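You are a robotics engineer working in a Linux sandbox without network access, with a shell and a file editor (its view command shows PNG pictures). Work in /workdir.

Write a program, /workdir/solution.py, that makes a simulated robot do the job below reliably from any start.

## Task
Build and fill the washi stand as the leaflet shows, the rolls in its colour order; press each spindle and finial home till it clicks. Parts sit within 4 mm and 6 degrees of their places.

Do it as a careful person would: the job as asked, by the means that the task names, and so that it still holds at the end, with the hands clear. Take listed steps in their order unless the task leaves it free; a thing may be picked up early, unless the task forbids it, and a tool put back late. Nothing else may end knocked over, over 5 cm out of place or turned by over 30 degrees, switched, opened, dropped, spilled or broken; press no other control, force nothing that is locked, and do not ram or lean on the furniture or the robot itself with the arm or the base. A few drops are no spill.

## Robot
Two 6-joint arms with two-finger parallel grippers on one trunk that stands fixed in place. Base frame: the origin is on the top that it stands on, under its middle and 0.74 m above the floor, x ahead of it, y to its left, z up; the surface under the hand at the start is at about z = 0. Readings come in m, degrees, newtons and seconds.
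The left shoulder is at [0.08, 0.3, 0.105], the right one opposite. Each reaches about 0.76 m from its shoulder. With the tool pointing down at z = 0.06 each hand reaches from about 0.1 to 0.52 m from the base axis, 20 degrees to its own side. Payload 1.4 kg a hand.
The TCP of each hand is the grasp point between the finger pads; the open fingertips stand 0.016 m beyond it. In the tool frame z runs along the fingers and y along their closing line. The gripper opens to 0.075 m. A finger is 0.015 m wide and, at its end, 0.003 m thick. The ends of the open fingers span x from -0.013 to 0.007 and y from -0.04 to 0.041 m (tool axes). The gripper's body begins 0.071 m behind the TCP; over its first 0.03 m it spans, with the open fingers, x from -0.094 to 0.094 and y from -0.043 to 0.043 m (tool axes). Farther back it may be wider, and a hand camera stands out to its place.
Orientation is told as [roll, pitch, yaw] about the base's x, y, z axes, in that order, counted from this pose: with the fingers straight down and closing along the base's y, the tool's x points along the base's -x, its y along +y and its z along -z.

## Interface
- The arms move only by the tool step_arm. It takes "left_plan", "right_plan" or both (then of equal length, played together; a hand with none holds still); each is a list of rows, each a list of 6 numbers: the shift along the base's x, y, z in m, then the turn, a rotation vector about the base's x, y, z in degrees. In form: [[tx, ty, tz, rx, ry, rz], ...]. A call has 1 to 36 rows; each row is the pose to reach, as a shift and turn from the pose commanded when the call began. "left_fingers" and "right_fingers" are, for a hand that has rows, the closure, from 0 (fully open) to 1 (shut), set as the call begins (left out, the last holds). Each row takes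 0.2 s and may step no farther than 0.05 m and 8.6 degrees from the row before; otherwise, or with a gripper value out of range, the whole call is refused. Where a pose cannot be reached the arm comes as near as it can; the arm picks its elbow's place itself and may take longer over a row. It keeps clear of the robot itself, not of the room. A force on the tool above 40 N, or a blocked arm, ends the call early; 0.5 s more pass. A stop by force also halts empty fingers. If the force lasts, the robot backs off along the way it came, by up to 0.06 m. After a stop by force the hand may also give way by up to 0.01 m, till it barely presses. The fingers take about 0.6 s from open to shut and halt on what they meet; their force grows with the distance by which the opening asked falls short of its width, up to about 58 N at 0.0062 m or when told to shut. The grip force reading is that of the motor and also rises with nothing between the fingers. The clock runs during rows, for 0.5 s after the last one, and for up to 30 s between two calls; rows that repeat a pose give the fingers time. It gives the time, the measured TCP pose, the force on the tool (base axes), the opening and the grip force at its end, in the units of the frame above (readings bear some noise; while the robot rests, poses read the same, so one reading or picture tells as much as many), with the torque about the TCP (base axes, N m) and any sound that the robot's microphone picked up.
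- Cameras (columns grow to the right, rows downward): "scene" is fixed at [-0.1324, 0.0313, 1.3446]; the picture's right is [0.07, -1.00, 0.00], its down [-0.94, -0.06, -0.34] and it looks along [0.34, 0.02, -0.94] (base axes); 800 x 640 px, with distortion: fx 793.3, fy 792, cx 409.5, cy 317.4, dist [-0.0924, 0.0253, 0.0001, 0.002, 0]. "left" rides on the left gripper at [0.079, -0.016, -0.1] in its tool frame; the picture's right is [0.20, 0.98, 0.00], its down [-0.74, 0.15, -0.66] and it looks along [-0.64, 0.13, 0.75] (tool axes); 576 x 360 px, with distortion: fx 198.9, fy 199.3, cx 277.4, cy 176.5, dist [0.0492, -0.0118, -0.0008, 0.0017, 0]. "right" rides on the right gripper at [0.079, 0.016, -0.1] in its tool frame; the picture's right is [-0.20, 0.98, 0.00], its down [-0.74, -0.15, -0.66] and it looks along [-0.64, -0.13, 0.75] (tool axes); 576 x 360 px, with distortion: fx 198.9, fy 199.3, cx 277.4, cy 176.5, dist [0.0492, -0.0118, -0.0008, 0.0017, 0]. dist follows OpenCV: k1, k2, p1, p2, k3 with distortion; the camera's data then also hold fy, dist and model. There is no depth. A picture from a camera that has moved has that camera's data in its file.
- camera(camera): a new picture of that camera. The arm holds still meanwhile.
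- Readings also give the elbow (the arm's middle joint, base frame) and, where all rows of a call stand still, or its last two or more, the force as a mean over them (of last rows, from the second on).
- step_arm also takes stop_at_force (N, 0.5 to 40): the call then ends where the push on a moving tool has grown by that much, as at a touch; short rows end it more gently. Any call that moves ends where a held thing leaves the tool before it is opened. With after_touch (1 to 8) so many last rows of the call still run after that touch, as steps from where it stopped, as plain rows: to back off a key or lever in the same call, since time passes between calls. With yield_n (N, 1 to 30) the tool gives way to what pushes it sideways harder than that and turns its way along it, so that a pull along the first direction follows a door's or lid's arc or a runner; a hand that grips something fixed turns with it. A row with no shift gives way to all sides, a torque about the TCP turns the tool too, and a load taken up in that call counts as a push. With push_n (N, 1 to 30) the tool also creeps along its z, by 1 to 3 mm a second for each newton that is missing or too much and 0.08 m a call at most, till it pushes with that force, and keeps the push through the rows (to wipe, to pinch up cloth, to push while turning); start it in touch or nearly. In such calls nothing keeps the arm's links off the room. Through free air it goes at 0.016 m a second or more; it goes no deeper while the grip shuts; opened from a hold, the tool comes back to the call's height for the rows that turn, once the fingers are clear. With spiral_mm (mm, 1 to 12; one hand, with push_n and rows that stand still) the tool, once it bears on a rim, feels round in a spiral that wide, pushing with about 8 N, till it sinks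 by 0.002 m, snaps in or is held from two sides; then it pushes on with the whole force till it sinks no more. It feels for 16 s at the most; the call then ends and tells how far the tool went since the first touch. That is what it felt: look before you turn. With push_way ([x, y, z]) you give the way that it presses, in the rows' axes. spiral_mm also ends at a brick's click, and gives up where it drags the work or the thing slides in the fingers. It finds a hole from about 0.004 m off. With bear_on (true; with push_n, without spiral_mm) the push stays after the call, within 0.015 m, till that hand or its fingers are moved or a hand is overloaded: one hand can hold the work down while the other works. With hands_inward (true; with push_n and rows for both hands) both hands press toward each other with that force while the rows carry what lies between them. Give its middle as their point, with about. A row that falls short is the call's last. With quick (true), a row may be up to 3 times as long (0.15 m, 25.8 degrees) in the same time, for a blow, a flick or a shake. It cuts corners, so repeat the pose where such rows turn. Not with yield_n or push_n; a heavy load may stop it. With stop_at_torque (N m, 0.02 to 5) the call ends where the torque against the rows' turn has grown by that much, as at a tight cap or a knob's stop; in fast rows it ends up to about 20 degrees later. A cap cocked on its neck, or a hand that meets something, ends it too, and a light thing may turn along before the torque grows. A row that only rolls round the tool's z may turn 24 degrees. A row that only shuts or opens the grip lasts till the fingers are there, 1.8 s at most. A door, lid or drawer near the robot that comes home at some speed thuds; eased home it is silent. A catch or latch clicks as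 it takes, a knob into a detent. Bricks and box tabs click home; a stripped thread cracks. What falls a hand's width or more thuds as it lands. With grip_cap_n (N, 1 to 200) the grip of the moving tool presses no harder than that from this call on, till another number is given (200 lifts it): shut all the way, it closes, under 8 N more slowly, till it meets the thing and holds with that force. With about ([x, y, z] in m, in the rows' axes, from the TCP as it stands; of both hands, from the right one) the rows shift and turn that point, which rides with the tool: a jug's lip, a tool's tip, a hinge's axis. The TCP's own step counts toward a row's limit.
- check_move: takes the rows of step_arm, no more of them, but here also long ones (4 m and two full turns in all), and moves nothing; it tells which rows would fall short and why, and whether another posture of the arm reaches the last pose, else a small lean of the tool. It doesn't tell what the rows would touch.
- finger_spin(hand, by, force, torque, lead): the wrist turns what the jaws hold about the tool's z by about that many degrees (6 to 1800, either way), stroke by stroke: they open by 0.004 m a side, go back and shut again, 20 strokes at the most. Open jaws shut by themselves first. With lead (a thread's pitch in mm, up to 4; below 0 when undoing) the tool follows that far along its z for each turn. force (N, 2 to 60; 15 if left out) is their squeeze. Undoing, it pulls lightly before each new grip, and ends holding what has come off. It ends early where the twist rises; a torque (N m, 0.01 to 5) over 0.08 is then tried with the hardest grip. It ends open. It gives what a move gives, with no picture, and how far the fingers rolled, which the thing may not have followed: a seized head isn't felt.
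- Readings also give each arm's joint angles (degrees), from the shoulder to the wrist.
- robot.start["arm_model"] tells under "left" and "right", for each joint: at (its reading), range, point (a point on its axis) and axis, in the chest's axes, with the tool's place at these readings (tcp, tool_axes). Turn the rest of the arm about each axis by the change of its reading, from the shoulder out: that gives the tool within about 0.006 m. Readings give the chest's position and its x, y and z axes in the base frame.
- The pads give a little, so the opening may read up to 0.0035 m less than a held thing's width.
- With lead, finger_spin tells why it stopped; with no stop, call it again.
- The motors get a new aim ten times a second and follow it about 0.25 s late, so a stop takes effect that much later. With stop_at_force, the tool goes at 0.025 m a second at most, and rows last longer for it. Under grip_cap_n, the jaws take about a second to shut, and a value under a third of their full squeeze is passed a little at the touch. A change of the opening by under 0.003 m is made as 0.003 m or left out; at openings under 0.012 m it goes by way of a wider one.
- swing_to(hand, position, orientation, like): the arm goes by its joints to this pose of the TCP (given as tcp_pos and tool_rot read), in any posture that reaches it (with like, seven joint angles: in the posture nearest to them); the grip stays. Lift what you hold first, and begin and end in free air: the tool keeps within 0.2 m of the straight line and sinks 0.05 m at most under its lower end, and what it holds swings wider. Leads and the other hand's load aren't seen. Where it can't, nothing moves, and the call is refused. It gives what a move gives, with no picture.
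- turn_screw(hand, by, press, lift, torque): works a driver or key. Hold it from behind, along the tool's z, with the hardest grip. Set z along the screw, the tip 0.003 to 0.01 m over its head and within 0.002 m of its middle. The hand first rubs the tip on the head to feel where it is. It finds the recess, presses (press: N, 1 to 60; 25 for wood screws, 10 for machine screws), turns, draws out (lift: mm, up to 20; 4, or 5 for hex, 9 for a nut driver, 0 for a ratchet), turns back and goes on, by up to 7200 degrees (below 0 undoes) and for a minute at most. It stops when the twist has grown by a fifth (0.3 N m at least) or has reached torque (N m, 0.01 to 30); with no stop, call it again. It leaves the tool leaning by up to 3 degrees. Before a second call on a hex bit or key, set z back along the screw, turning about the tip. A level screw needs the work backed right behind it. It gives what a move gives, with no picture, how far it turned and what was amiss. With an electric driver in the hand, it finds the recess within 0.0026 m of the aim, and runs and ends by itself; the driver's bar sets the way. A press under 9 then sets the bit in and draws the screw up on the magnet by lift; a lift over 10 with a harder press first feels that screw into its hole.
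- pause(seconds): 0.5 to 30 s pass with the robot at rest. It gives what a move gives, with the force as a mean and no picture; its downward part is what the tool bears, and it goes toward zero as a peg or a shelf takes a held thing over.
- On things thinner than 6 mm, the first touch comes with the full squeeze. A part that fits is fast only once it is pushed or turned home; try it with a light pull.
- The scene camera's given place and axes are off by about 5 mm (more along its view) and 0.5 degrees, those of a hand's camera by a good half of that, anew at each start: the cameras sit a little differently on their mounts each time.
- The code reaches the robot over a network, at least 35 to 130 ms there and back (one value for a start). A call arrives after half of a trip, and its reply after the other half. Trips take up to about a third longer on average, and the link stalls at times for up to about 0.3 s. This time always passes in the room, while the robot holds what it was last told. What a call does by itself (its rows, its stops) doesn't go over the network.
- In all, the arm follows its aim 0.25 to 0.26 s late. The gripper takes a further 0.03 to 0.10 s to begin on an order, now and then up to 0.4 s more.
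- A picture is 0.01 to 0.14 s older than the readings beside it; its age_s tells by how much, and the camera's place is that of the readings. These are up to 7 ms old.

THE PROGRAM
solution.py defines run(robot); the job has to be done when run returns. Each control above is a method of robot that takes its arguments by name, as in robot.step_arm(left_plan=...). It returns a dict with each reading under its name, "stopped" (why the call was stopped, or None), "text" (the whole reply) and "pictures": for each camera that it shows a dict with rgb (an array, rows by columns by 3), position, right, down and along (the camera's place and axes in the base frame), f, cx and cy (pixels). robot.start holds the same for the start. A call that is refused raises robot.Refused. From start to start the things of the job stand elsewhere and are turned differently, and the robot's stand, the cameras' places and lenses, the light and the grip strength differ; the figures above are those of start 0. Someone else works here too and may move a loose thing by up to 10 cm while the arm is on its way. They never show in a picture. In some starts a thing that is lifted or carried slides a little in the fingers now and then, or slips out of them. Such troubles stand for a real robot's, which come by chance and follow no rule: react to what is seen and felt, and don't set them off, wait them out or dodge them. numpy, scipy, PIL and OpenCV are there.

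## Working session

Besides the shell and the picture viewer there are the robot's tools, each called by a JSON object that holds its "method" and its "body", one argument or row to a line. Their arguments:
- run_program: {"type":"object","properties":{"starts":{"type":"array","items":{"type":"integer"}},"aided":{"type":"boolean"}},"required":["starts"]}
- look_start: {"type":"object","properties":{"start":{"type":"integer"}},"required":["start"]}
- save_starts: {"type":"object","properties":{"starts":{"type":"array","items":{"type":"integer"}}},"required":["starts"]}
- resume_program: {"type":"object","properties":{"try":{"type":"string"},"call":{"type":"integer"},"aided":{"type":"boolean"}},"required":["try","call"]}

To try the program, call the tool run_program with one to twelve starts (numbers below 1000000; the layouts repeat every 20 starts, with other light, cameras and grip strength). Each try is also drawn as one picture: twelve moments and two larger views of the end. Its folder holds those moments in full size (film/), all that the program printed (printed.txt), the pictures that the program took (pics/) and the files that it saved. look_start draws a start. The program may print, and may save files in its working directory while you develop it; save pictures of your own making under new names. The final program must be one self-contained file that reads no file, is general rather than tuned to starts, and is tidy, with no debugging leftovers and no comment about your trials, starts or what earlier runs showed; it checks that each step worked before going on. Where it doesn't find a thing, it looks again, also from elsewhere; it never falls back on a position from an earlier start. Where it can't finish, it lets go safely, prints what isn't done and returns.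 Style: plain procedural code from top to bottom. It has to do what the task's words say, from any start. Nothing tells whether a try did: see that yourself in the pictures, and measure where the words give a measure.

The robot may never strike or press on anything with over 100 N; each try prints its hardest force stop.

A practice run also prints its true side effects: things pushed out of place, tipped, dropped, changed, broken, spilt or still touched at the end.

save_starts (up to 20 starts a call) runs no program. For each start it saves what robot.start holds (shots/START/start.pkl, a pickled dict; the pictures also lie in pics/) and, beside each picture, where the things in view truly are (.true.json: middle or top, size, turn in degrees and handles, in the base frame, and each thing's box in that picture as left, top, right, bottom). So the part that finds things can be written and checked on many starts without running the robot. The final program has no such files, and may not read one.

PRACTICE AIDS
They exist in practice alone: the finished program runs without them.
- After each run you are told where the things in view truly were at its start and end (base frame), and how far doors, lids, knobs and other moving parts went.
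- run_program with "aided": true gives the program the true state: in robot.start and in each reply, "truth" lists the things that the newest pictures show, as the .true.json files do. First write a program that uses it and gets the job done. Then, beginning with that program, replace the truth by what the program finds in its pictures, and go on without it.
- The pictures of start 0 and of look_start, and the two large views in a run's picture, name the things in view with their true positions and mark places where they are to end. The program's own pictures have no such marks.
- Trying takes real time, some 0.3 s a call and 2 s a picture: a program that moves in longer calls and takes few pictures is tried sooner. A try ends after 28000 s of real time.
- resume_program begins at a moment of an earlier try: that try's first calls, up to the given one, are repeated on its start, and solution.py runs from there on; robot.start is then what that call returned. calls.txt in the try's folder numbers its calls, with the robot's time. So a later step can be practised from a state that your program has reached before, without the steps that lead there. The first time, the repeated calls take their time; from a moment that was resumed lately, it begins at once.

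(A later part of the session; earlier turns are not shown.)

View /workdir/v/a.png

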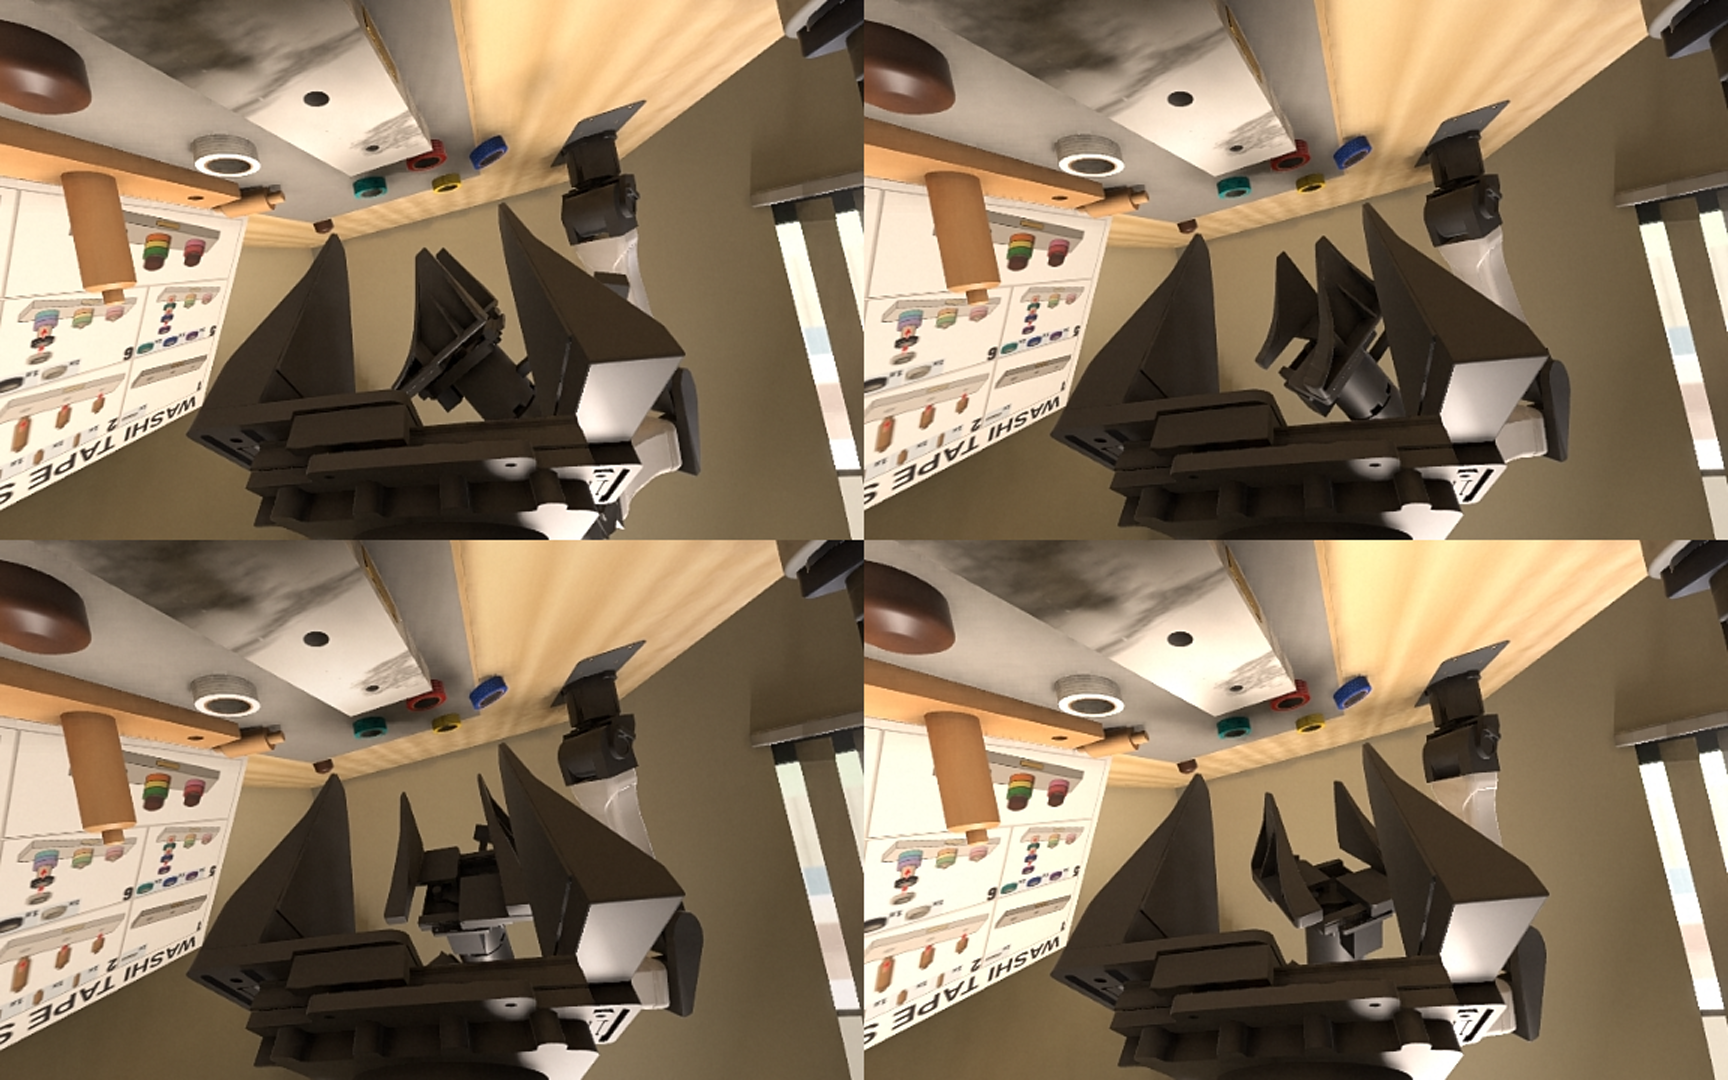

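View /workdir/v/b.png

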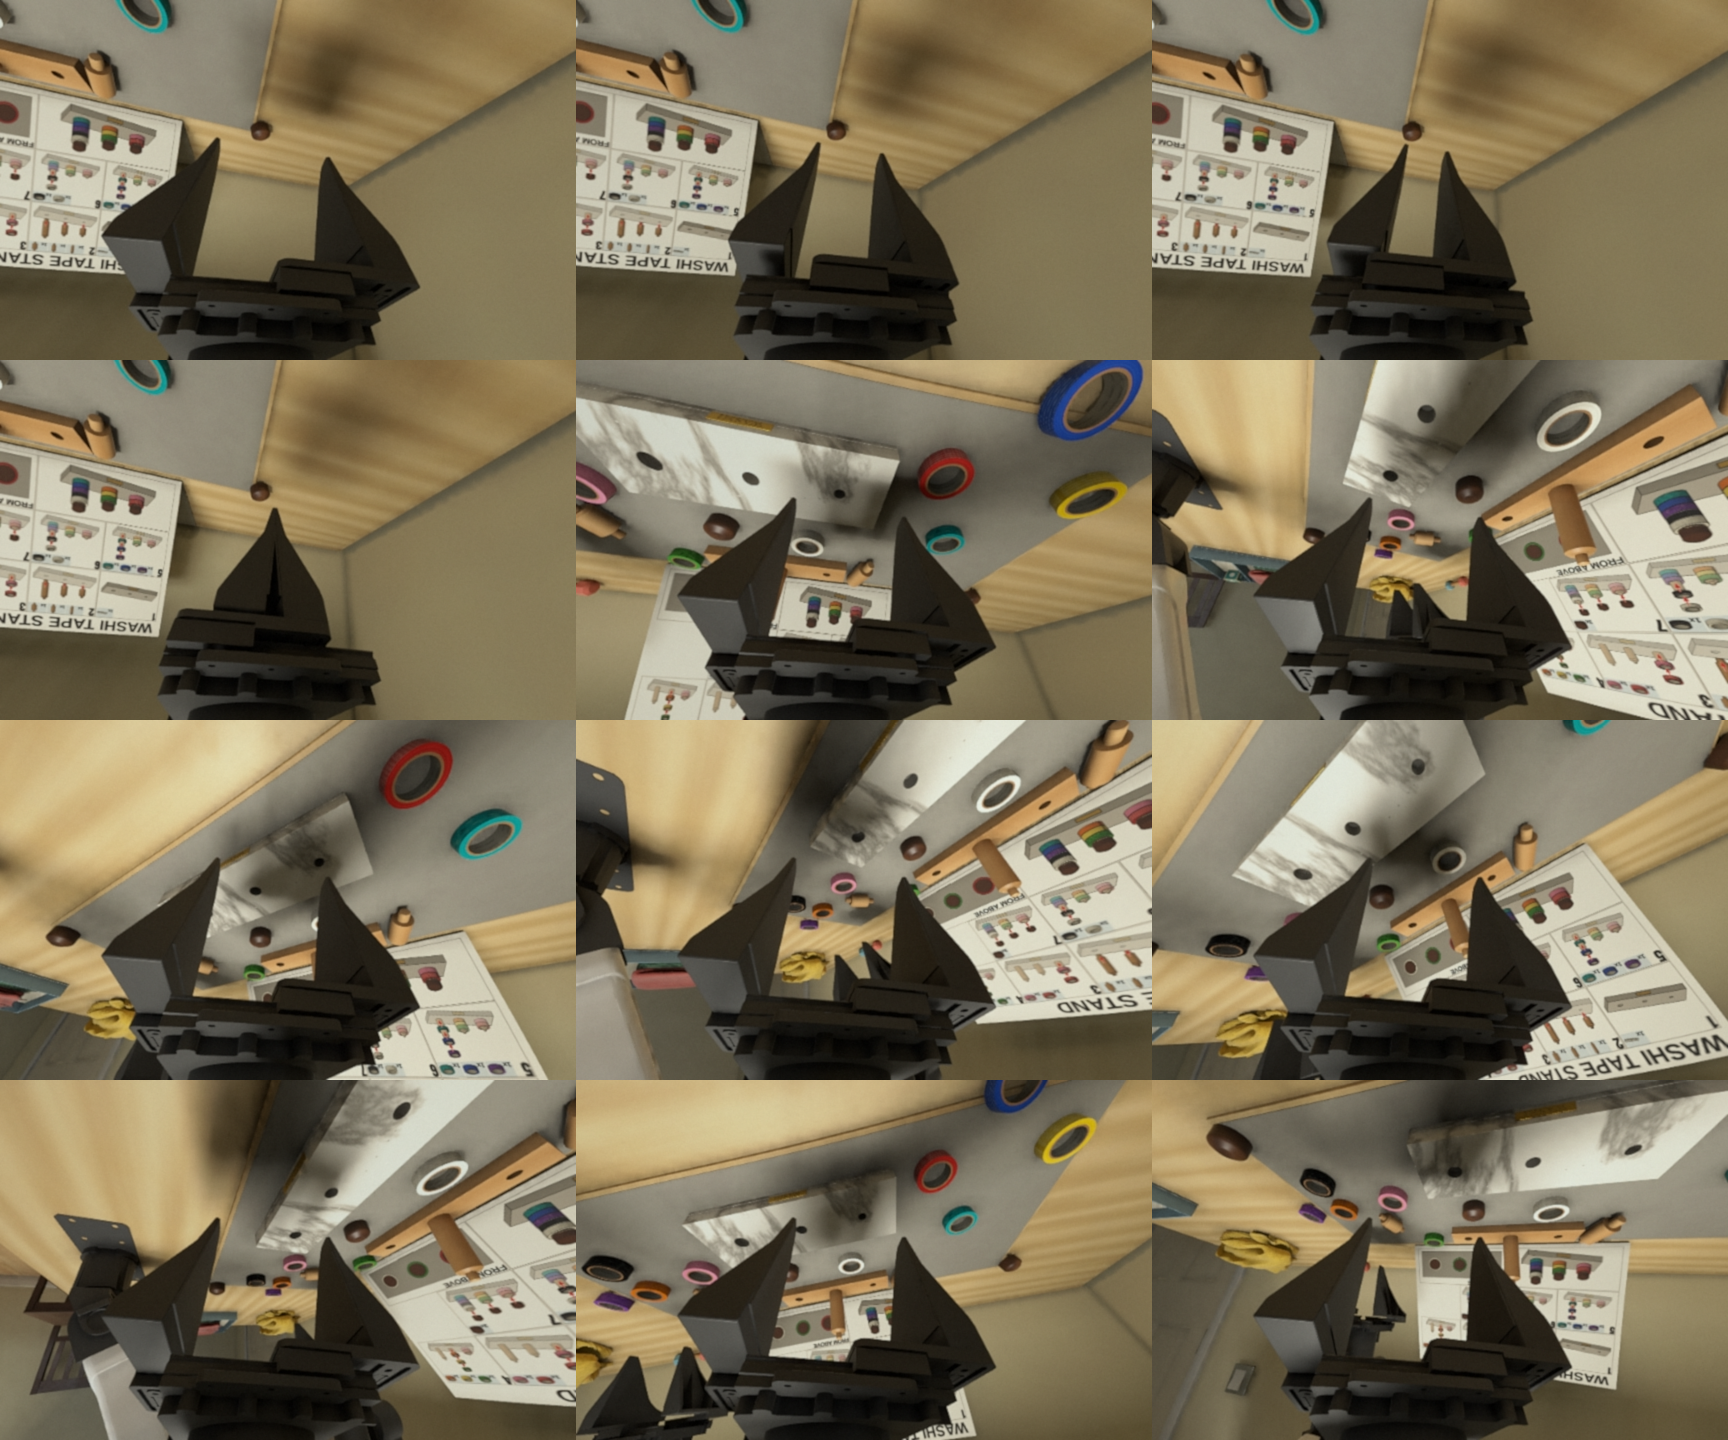

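View /workdir/v/c.png

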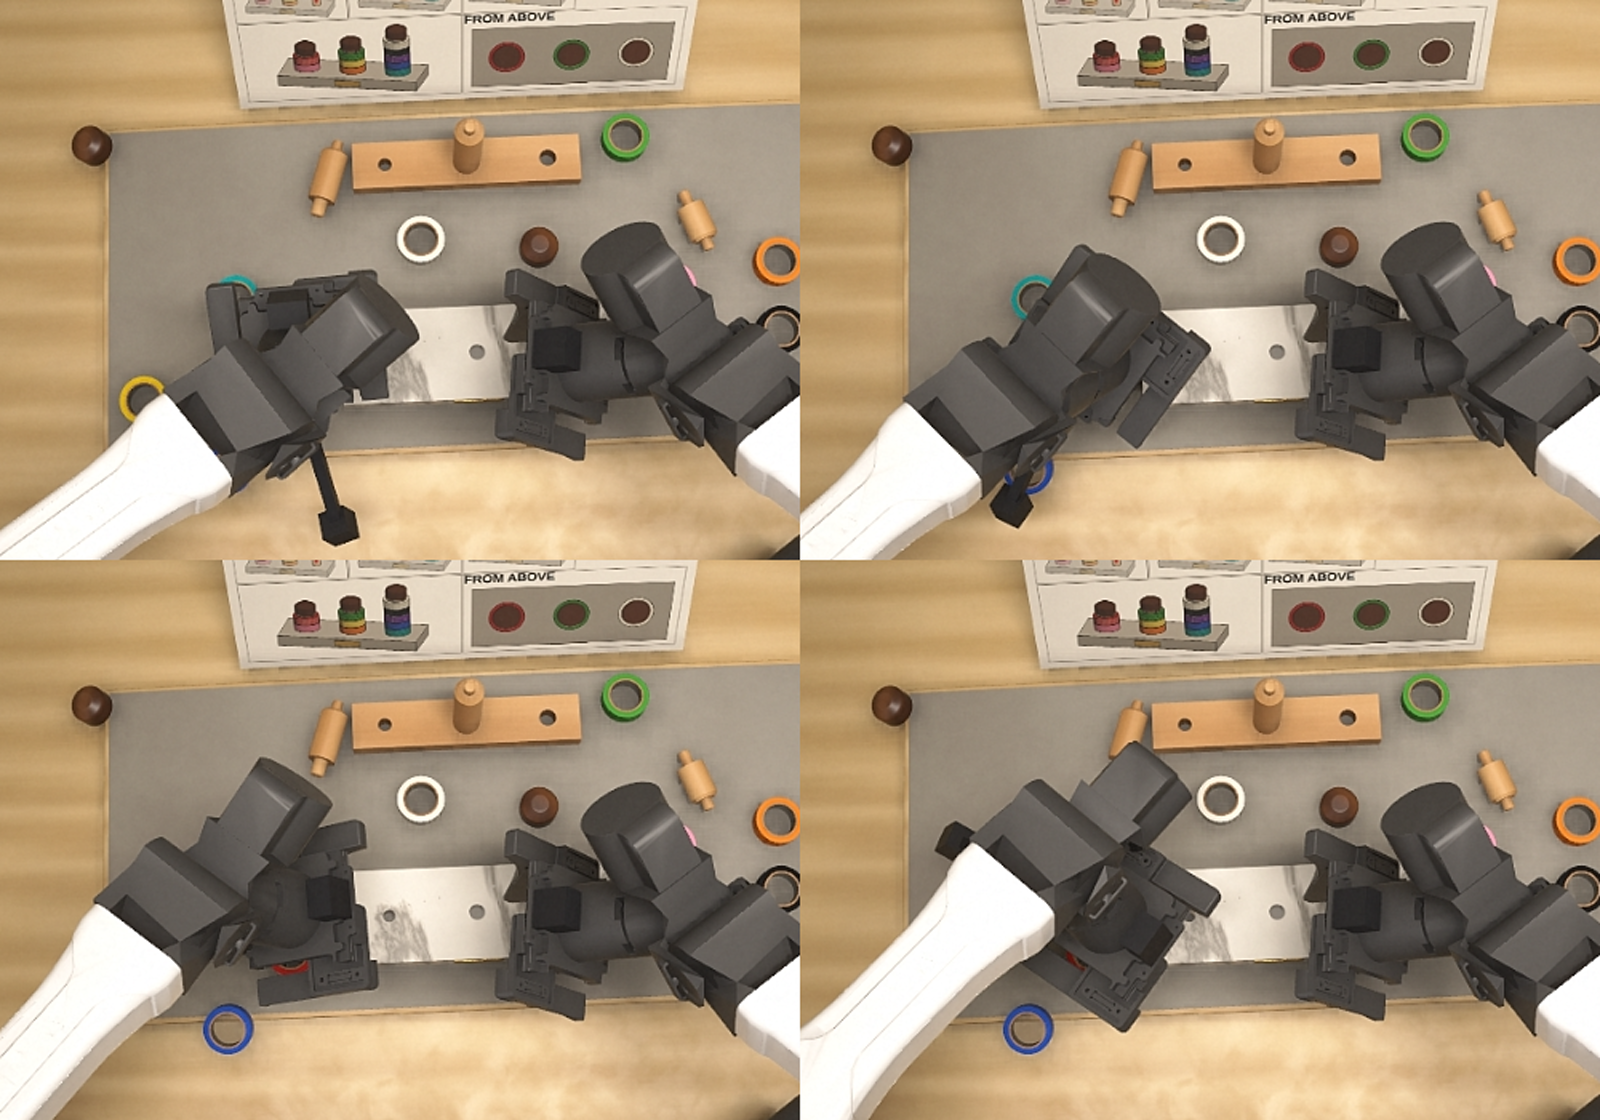

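```bash
cd /workdir; cat > dev/cam.py <<'EOF'
import numpy as np, cv2
def cam_of(pic):
    R = np.array([pic['right'], pic['down'], pic['along']], float).T
    u,_,vt = np.linalg.svd(R)
    return np.array(pic['position'], float), u@vt
def proj(pic, P, cp=None):
    c, R = cp if cp is not None else cam_of(pic)
    X = (np.asarray(P,float)-c)@R
    z = np.maximum(X[...,2],1e-3); x=X[...,0]/z; y=X[...,1]/z
    k1,k2,p1,p2,k3 = pic['dist']; r2=np.minimum(x*x+y*y,3.5)
    s = 1+k1*r2+k2*r2*r2+k3*r2**3
    return np.stack([pic['f']*(x*s+2*p1*x*y+p2*(r2+2*x*x))+pic['cx'], pic['fy']*(y*s+p1*(r2+2*y*y)+2*p2*x*y)+pic['cy']],-1)
def rect(pic, c, z, hx, hy, mm, cp=None):
    xs = c[0]+np.arange(hx,-hx,-mm); ys = c[1]+np.arange(hy,-hy,-mm)
    P = np.stack(list(np.meshgrid(xs,ys,indexing='ij'))+[np.full((len(xs),len(ys)),z)],-1)
    uv = proj(pic,P,cp).astype(np.float32)
    return cv2.remap(pic['rgb'],uv[...,0],uv[...,1],cv2.INTER_CUBIC)
def grid(ims,n):
    ims=list(ims)
    while len(ims)%n: ims.append(ims[0]*0)
    return np.vstack([np.hstack(ims[i:i+n]) for i in range(0,len(ims),n)])[:,:,::-1]
EOF
python -c "
import sys; sys.path.insert(0,'dev')
from cam import *
import pickle
ims=[]
for s,c in [(4,(0.37,-0.05)),(17,(0.37,-0.10))]:
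    pic=pickle.load(open(f'shots/{s}/start.pkl','rb'))['pictures']['scene']
    im=rect(pic,c,0.023,0.2,0.15,0.00033333)
    for k in range(0,im.shape[0],30): im[k,::6]=(255,0,0) if k%150==0 else (0,0,255)
    for k in range(0,im.shape[1],30): im[::6,k]=(255,0,0) if k%150==0 else (0,0,255)
    ims.append(im)
cv2.imwrite('v/a.png',grid(ims,2))
"
```

```text
(no output)
```

View /workdir/v/a.png

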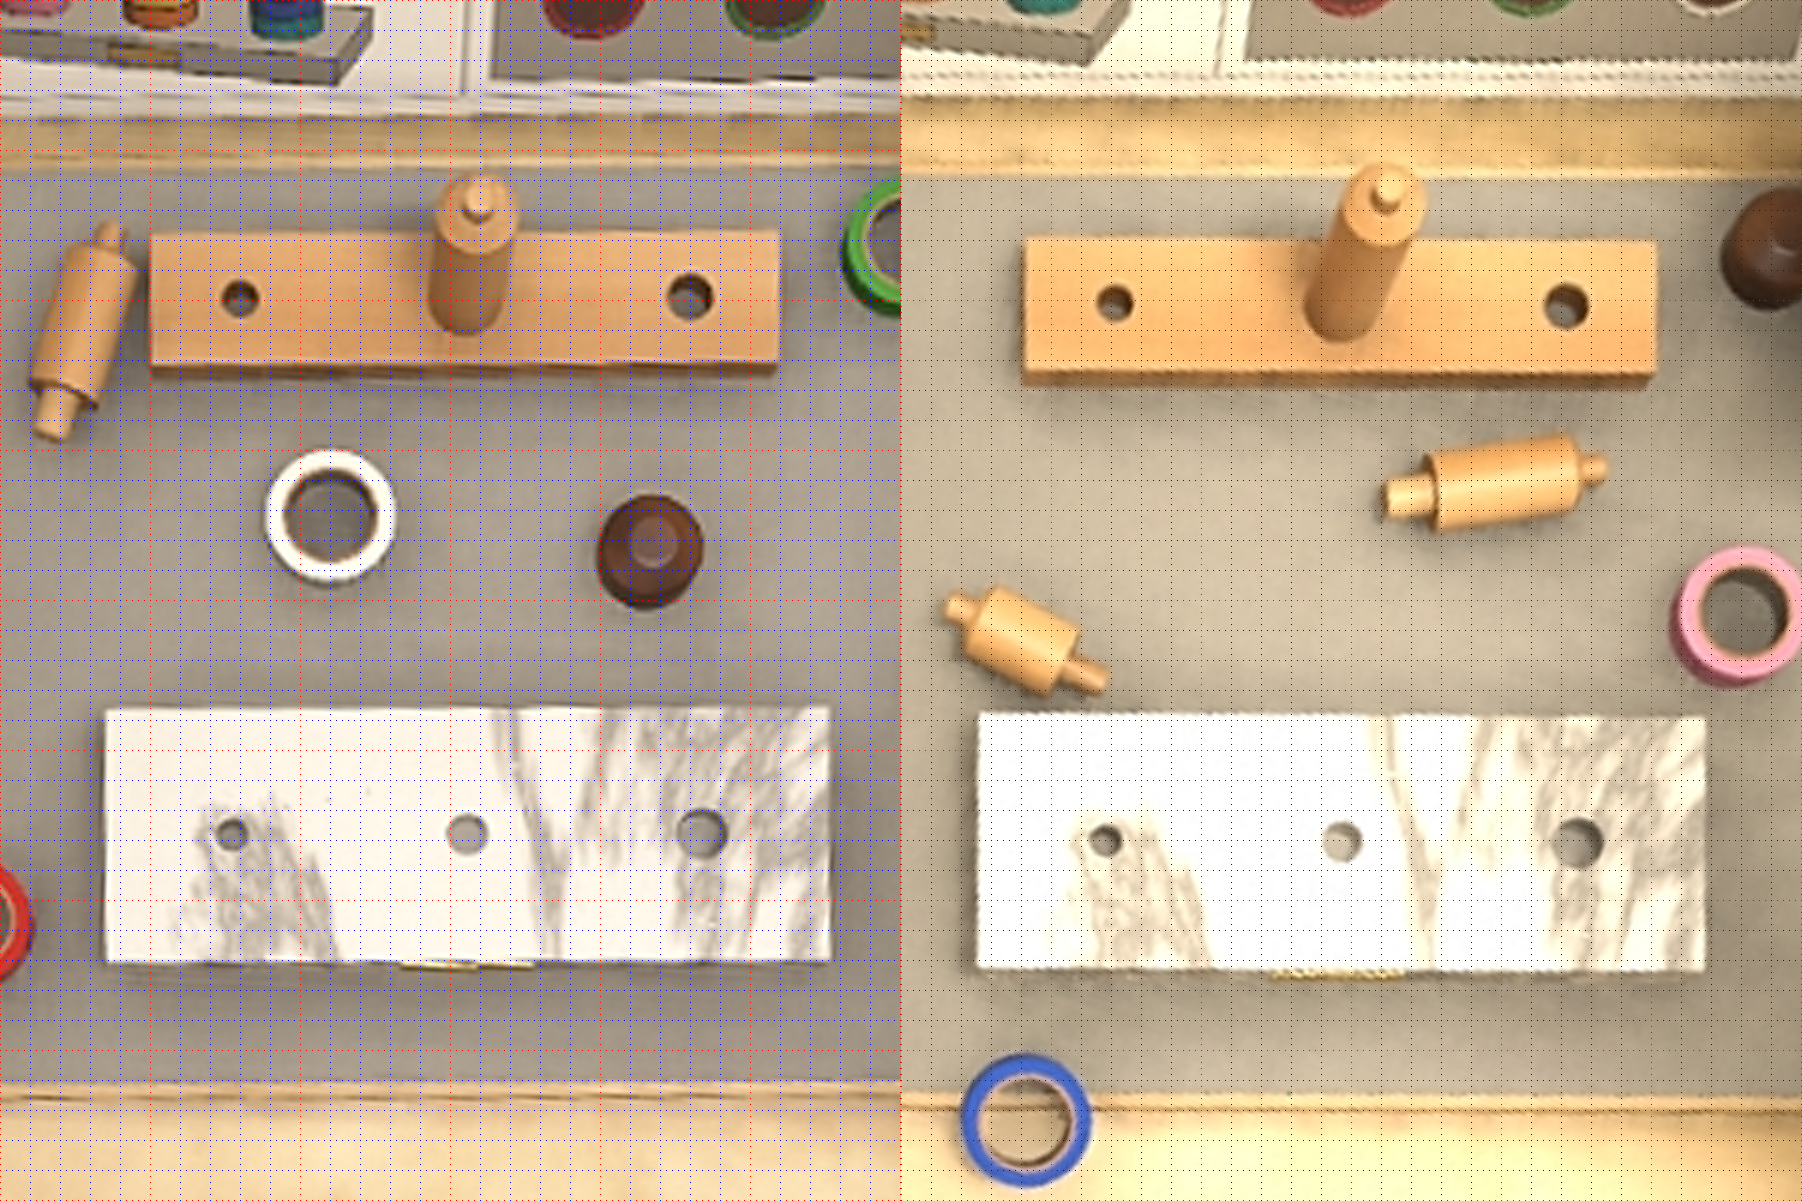

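```bash
cd /workdir; python -c "
import sys; sys.path.insert(0,'dev')
from cam import *
import pickle
L=pickle.load(open('runs/004_start4/log.pkl','rb'))
def z(i,x0,y0,x1,y1,k): return cv2.resize(L[i]['pic']['rgb'][y0:y1,x0:x1],None,fx=k,fy=k,interpolation=cv2.INTER_CUBIC)
g=[l['pic']['rgb'] for l in L if l['cam']=='right'][:16:]
cv2.imwrite('v/b.png',grid(g[4:16],3))
cv2.imwrite('v/a.png',grid([z(4,420,0,576,100,5),z(7,480,0,576,100,5)[:, :, :].repeat(1,0) if 0 else z(7,420,0,576,100,5),z(62,0,0,156,100,5),z(62,20,110,176,210,5)],2))
"
```

```text
(no output)
```

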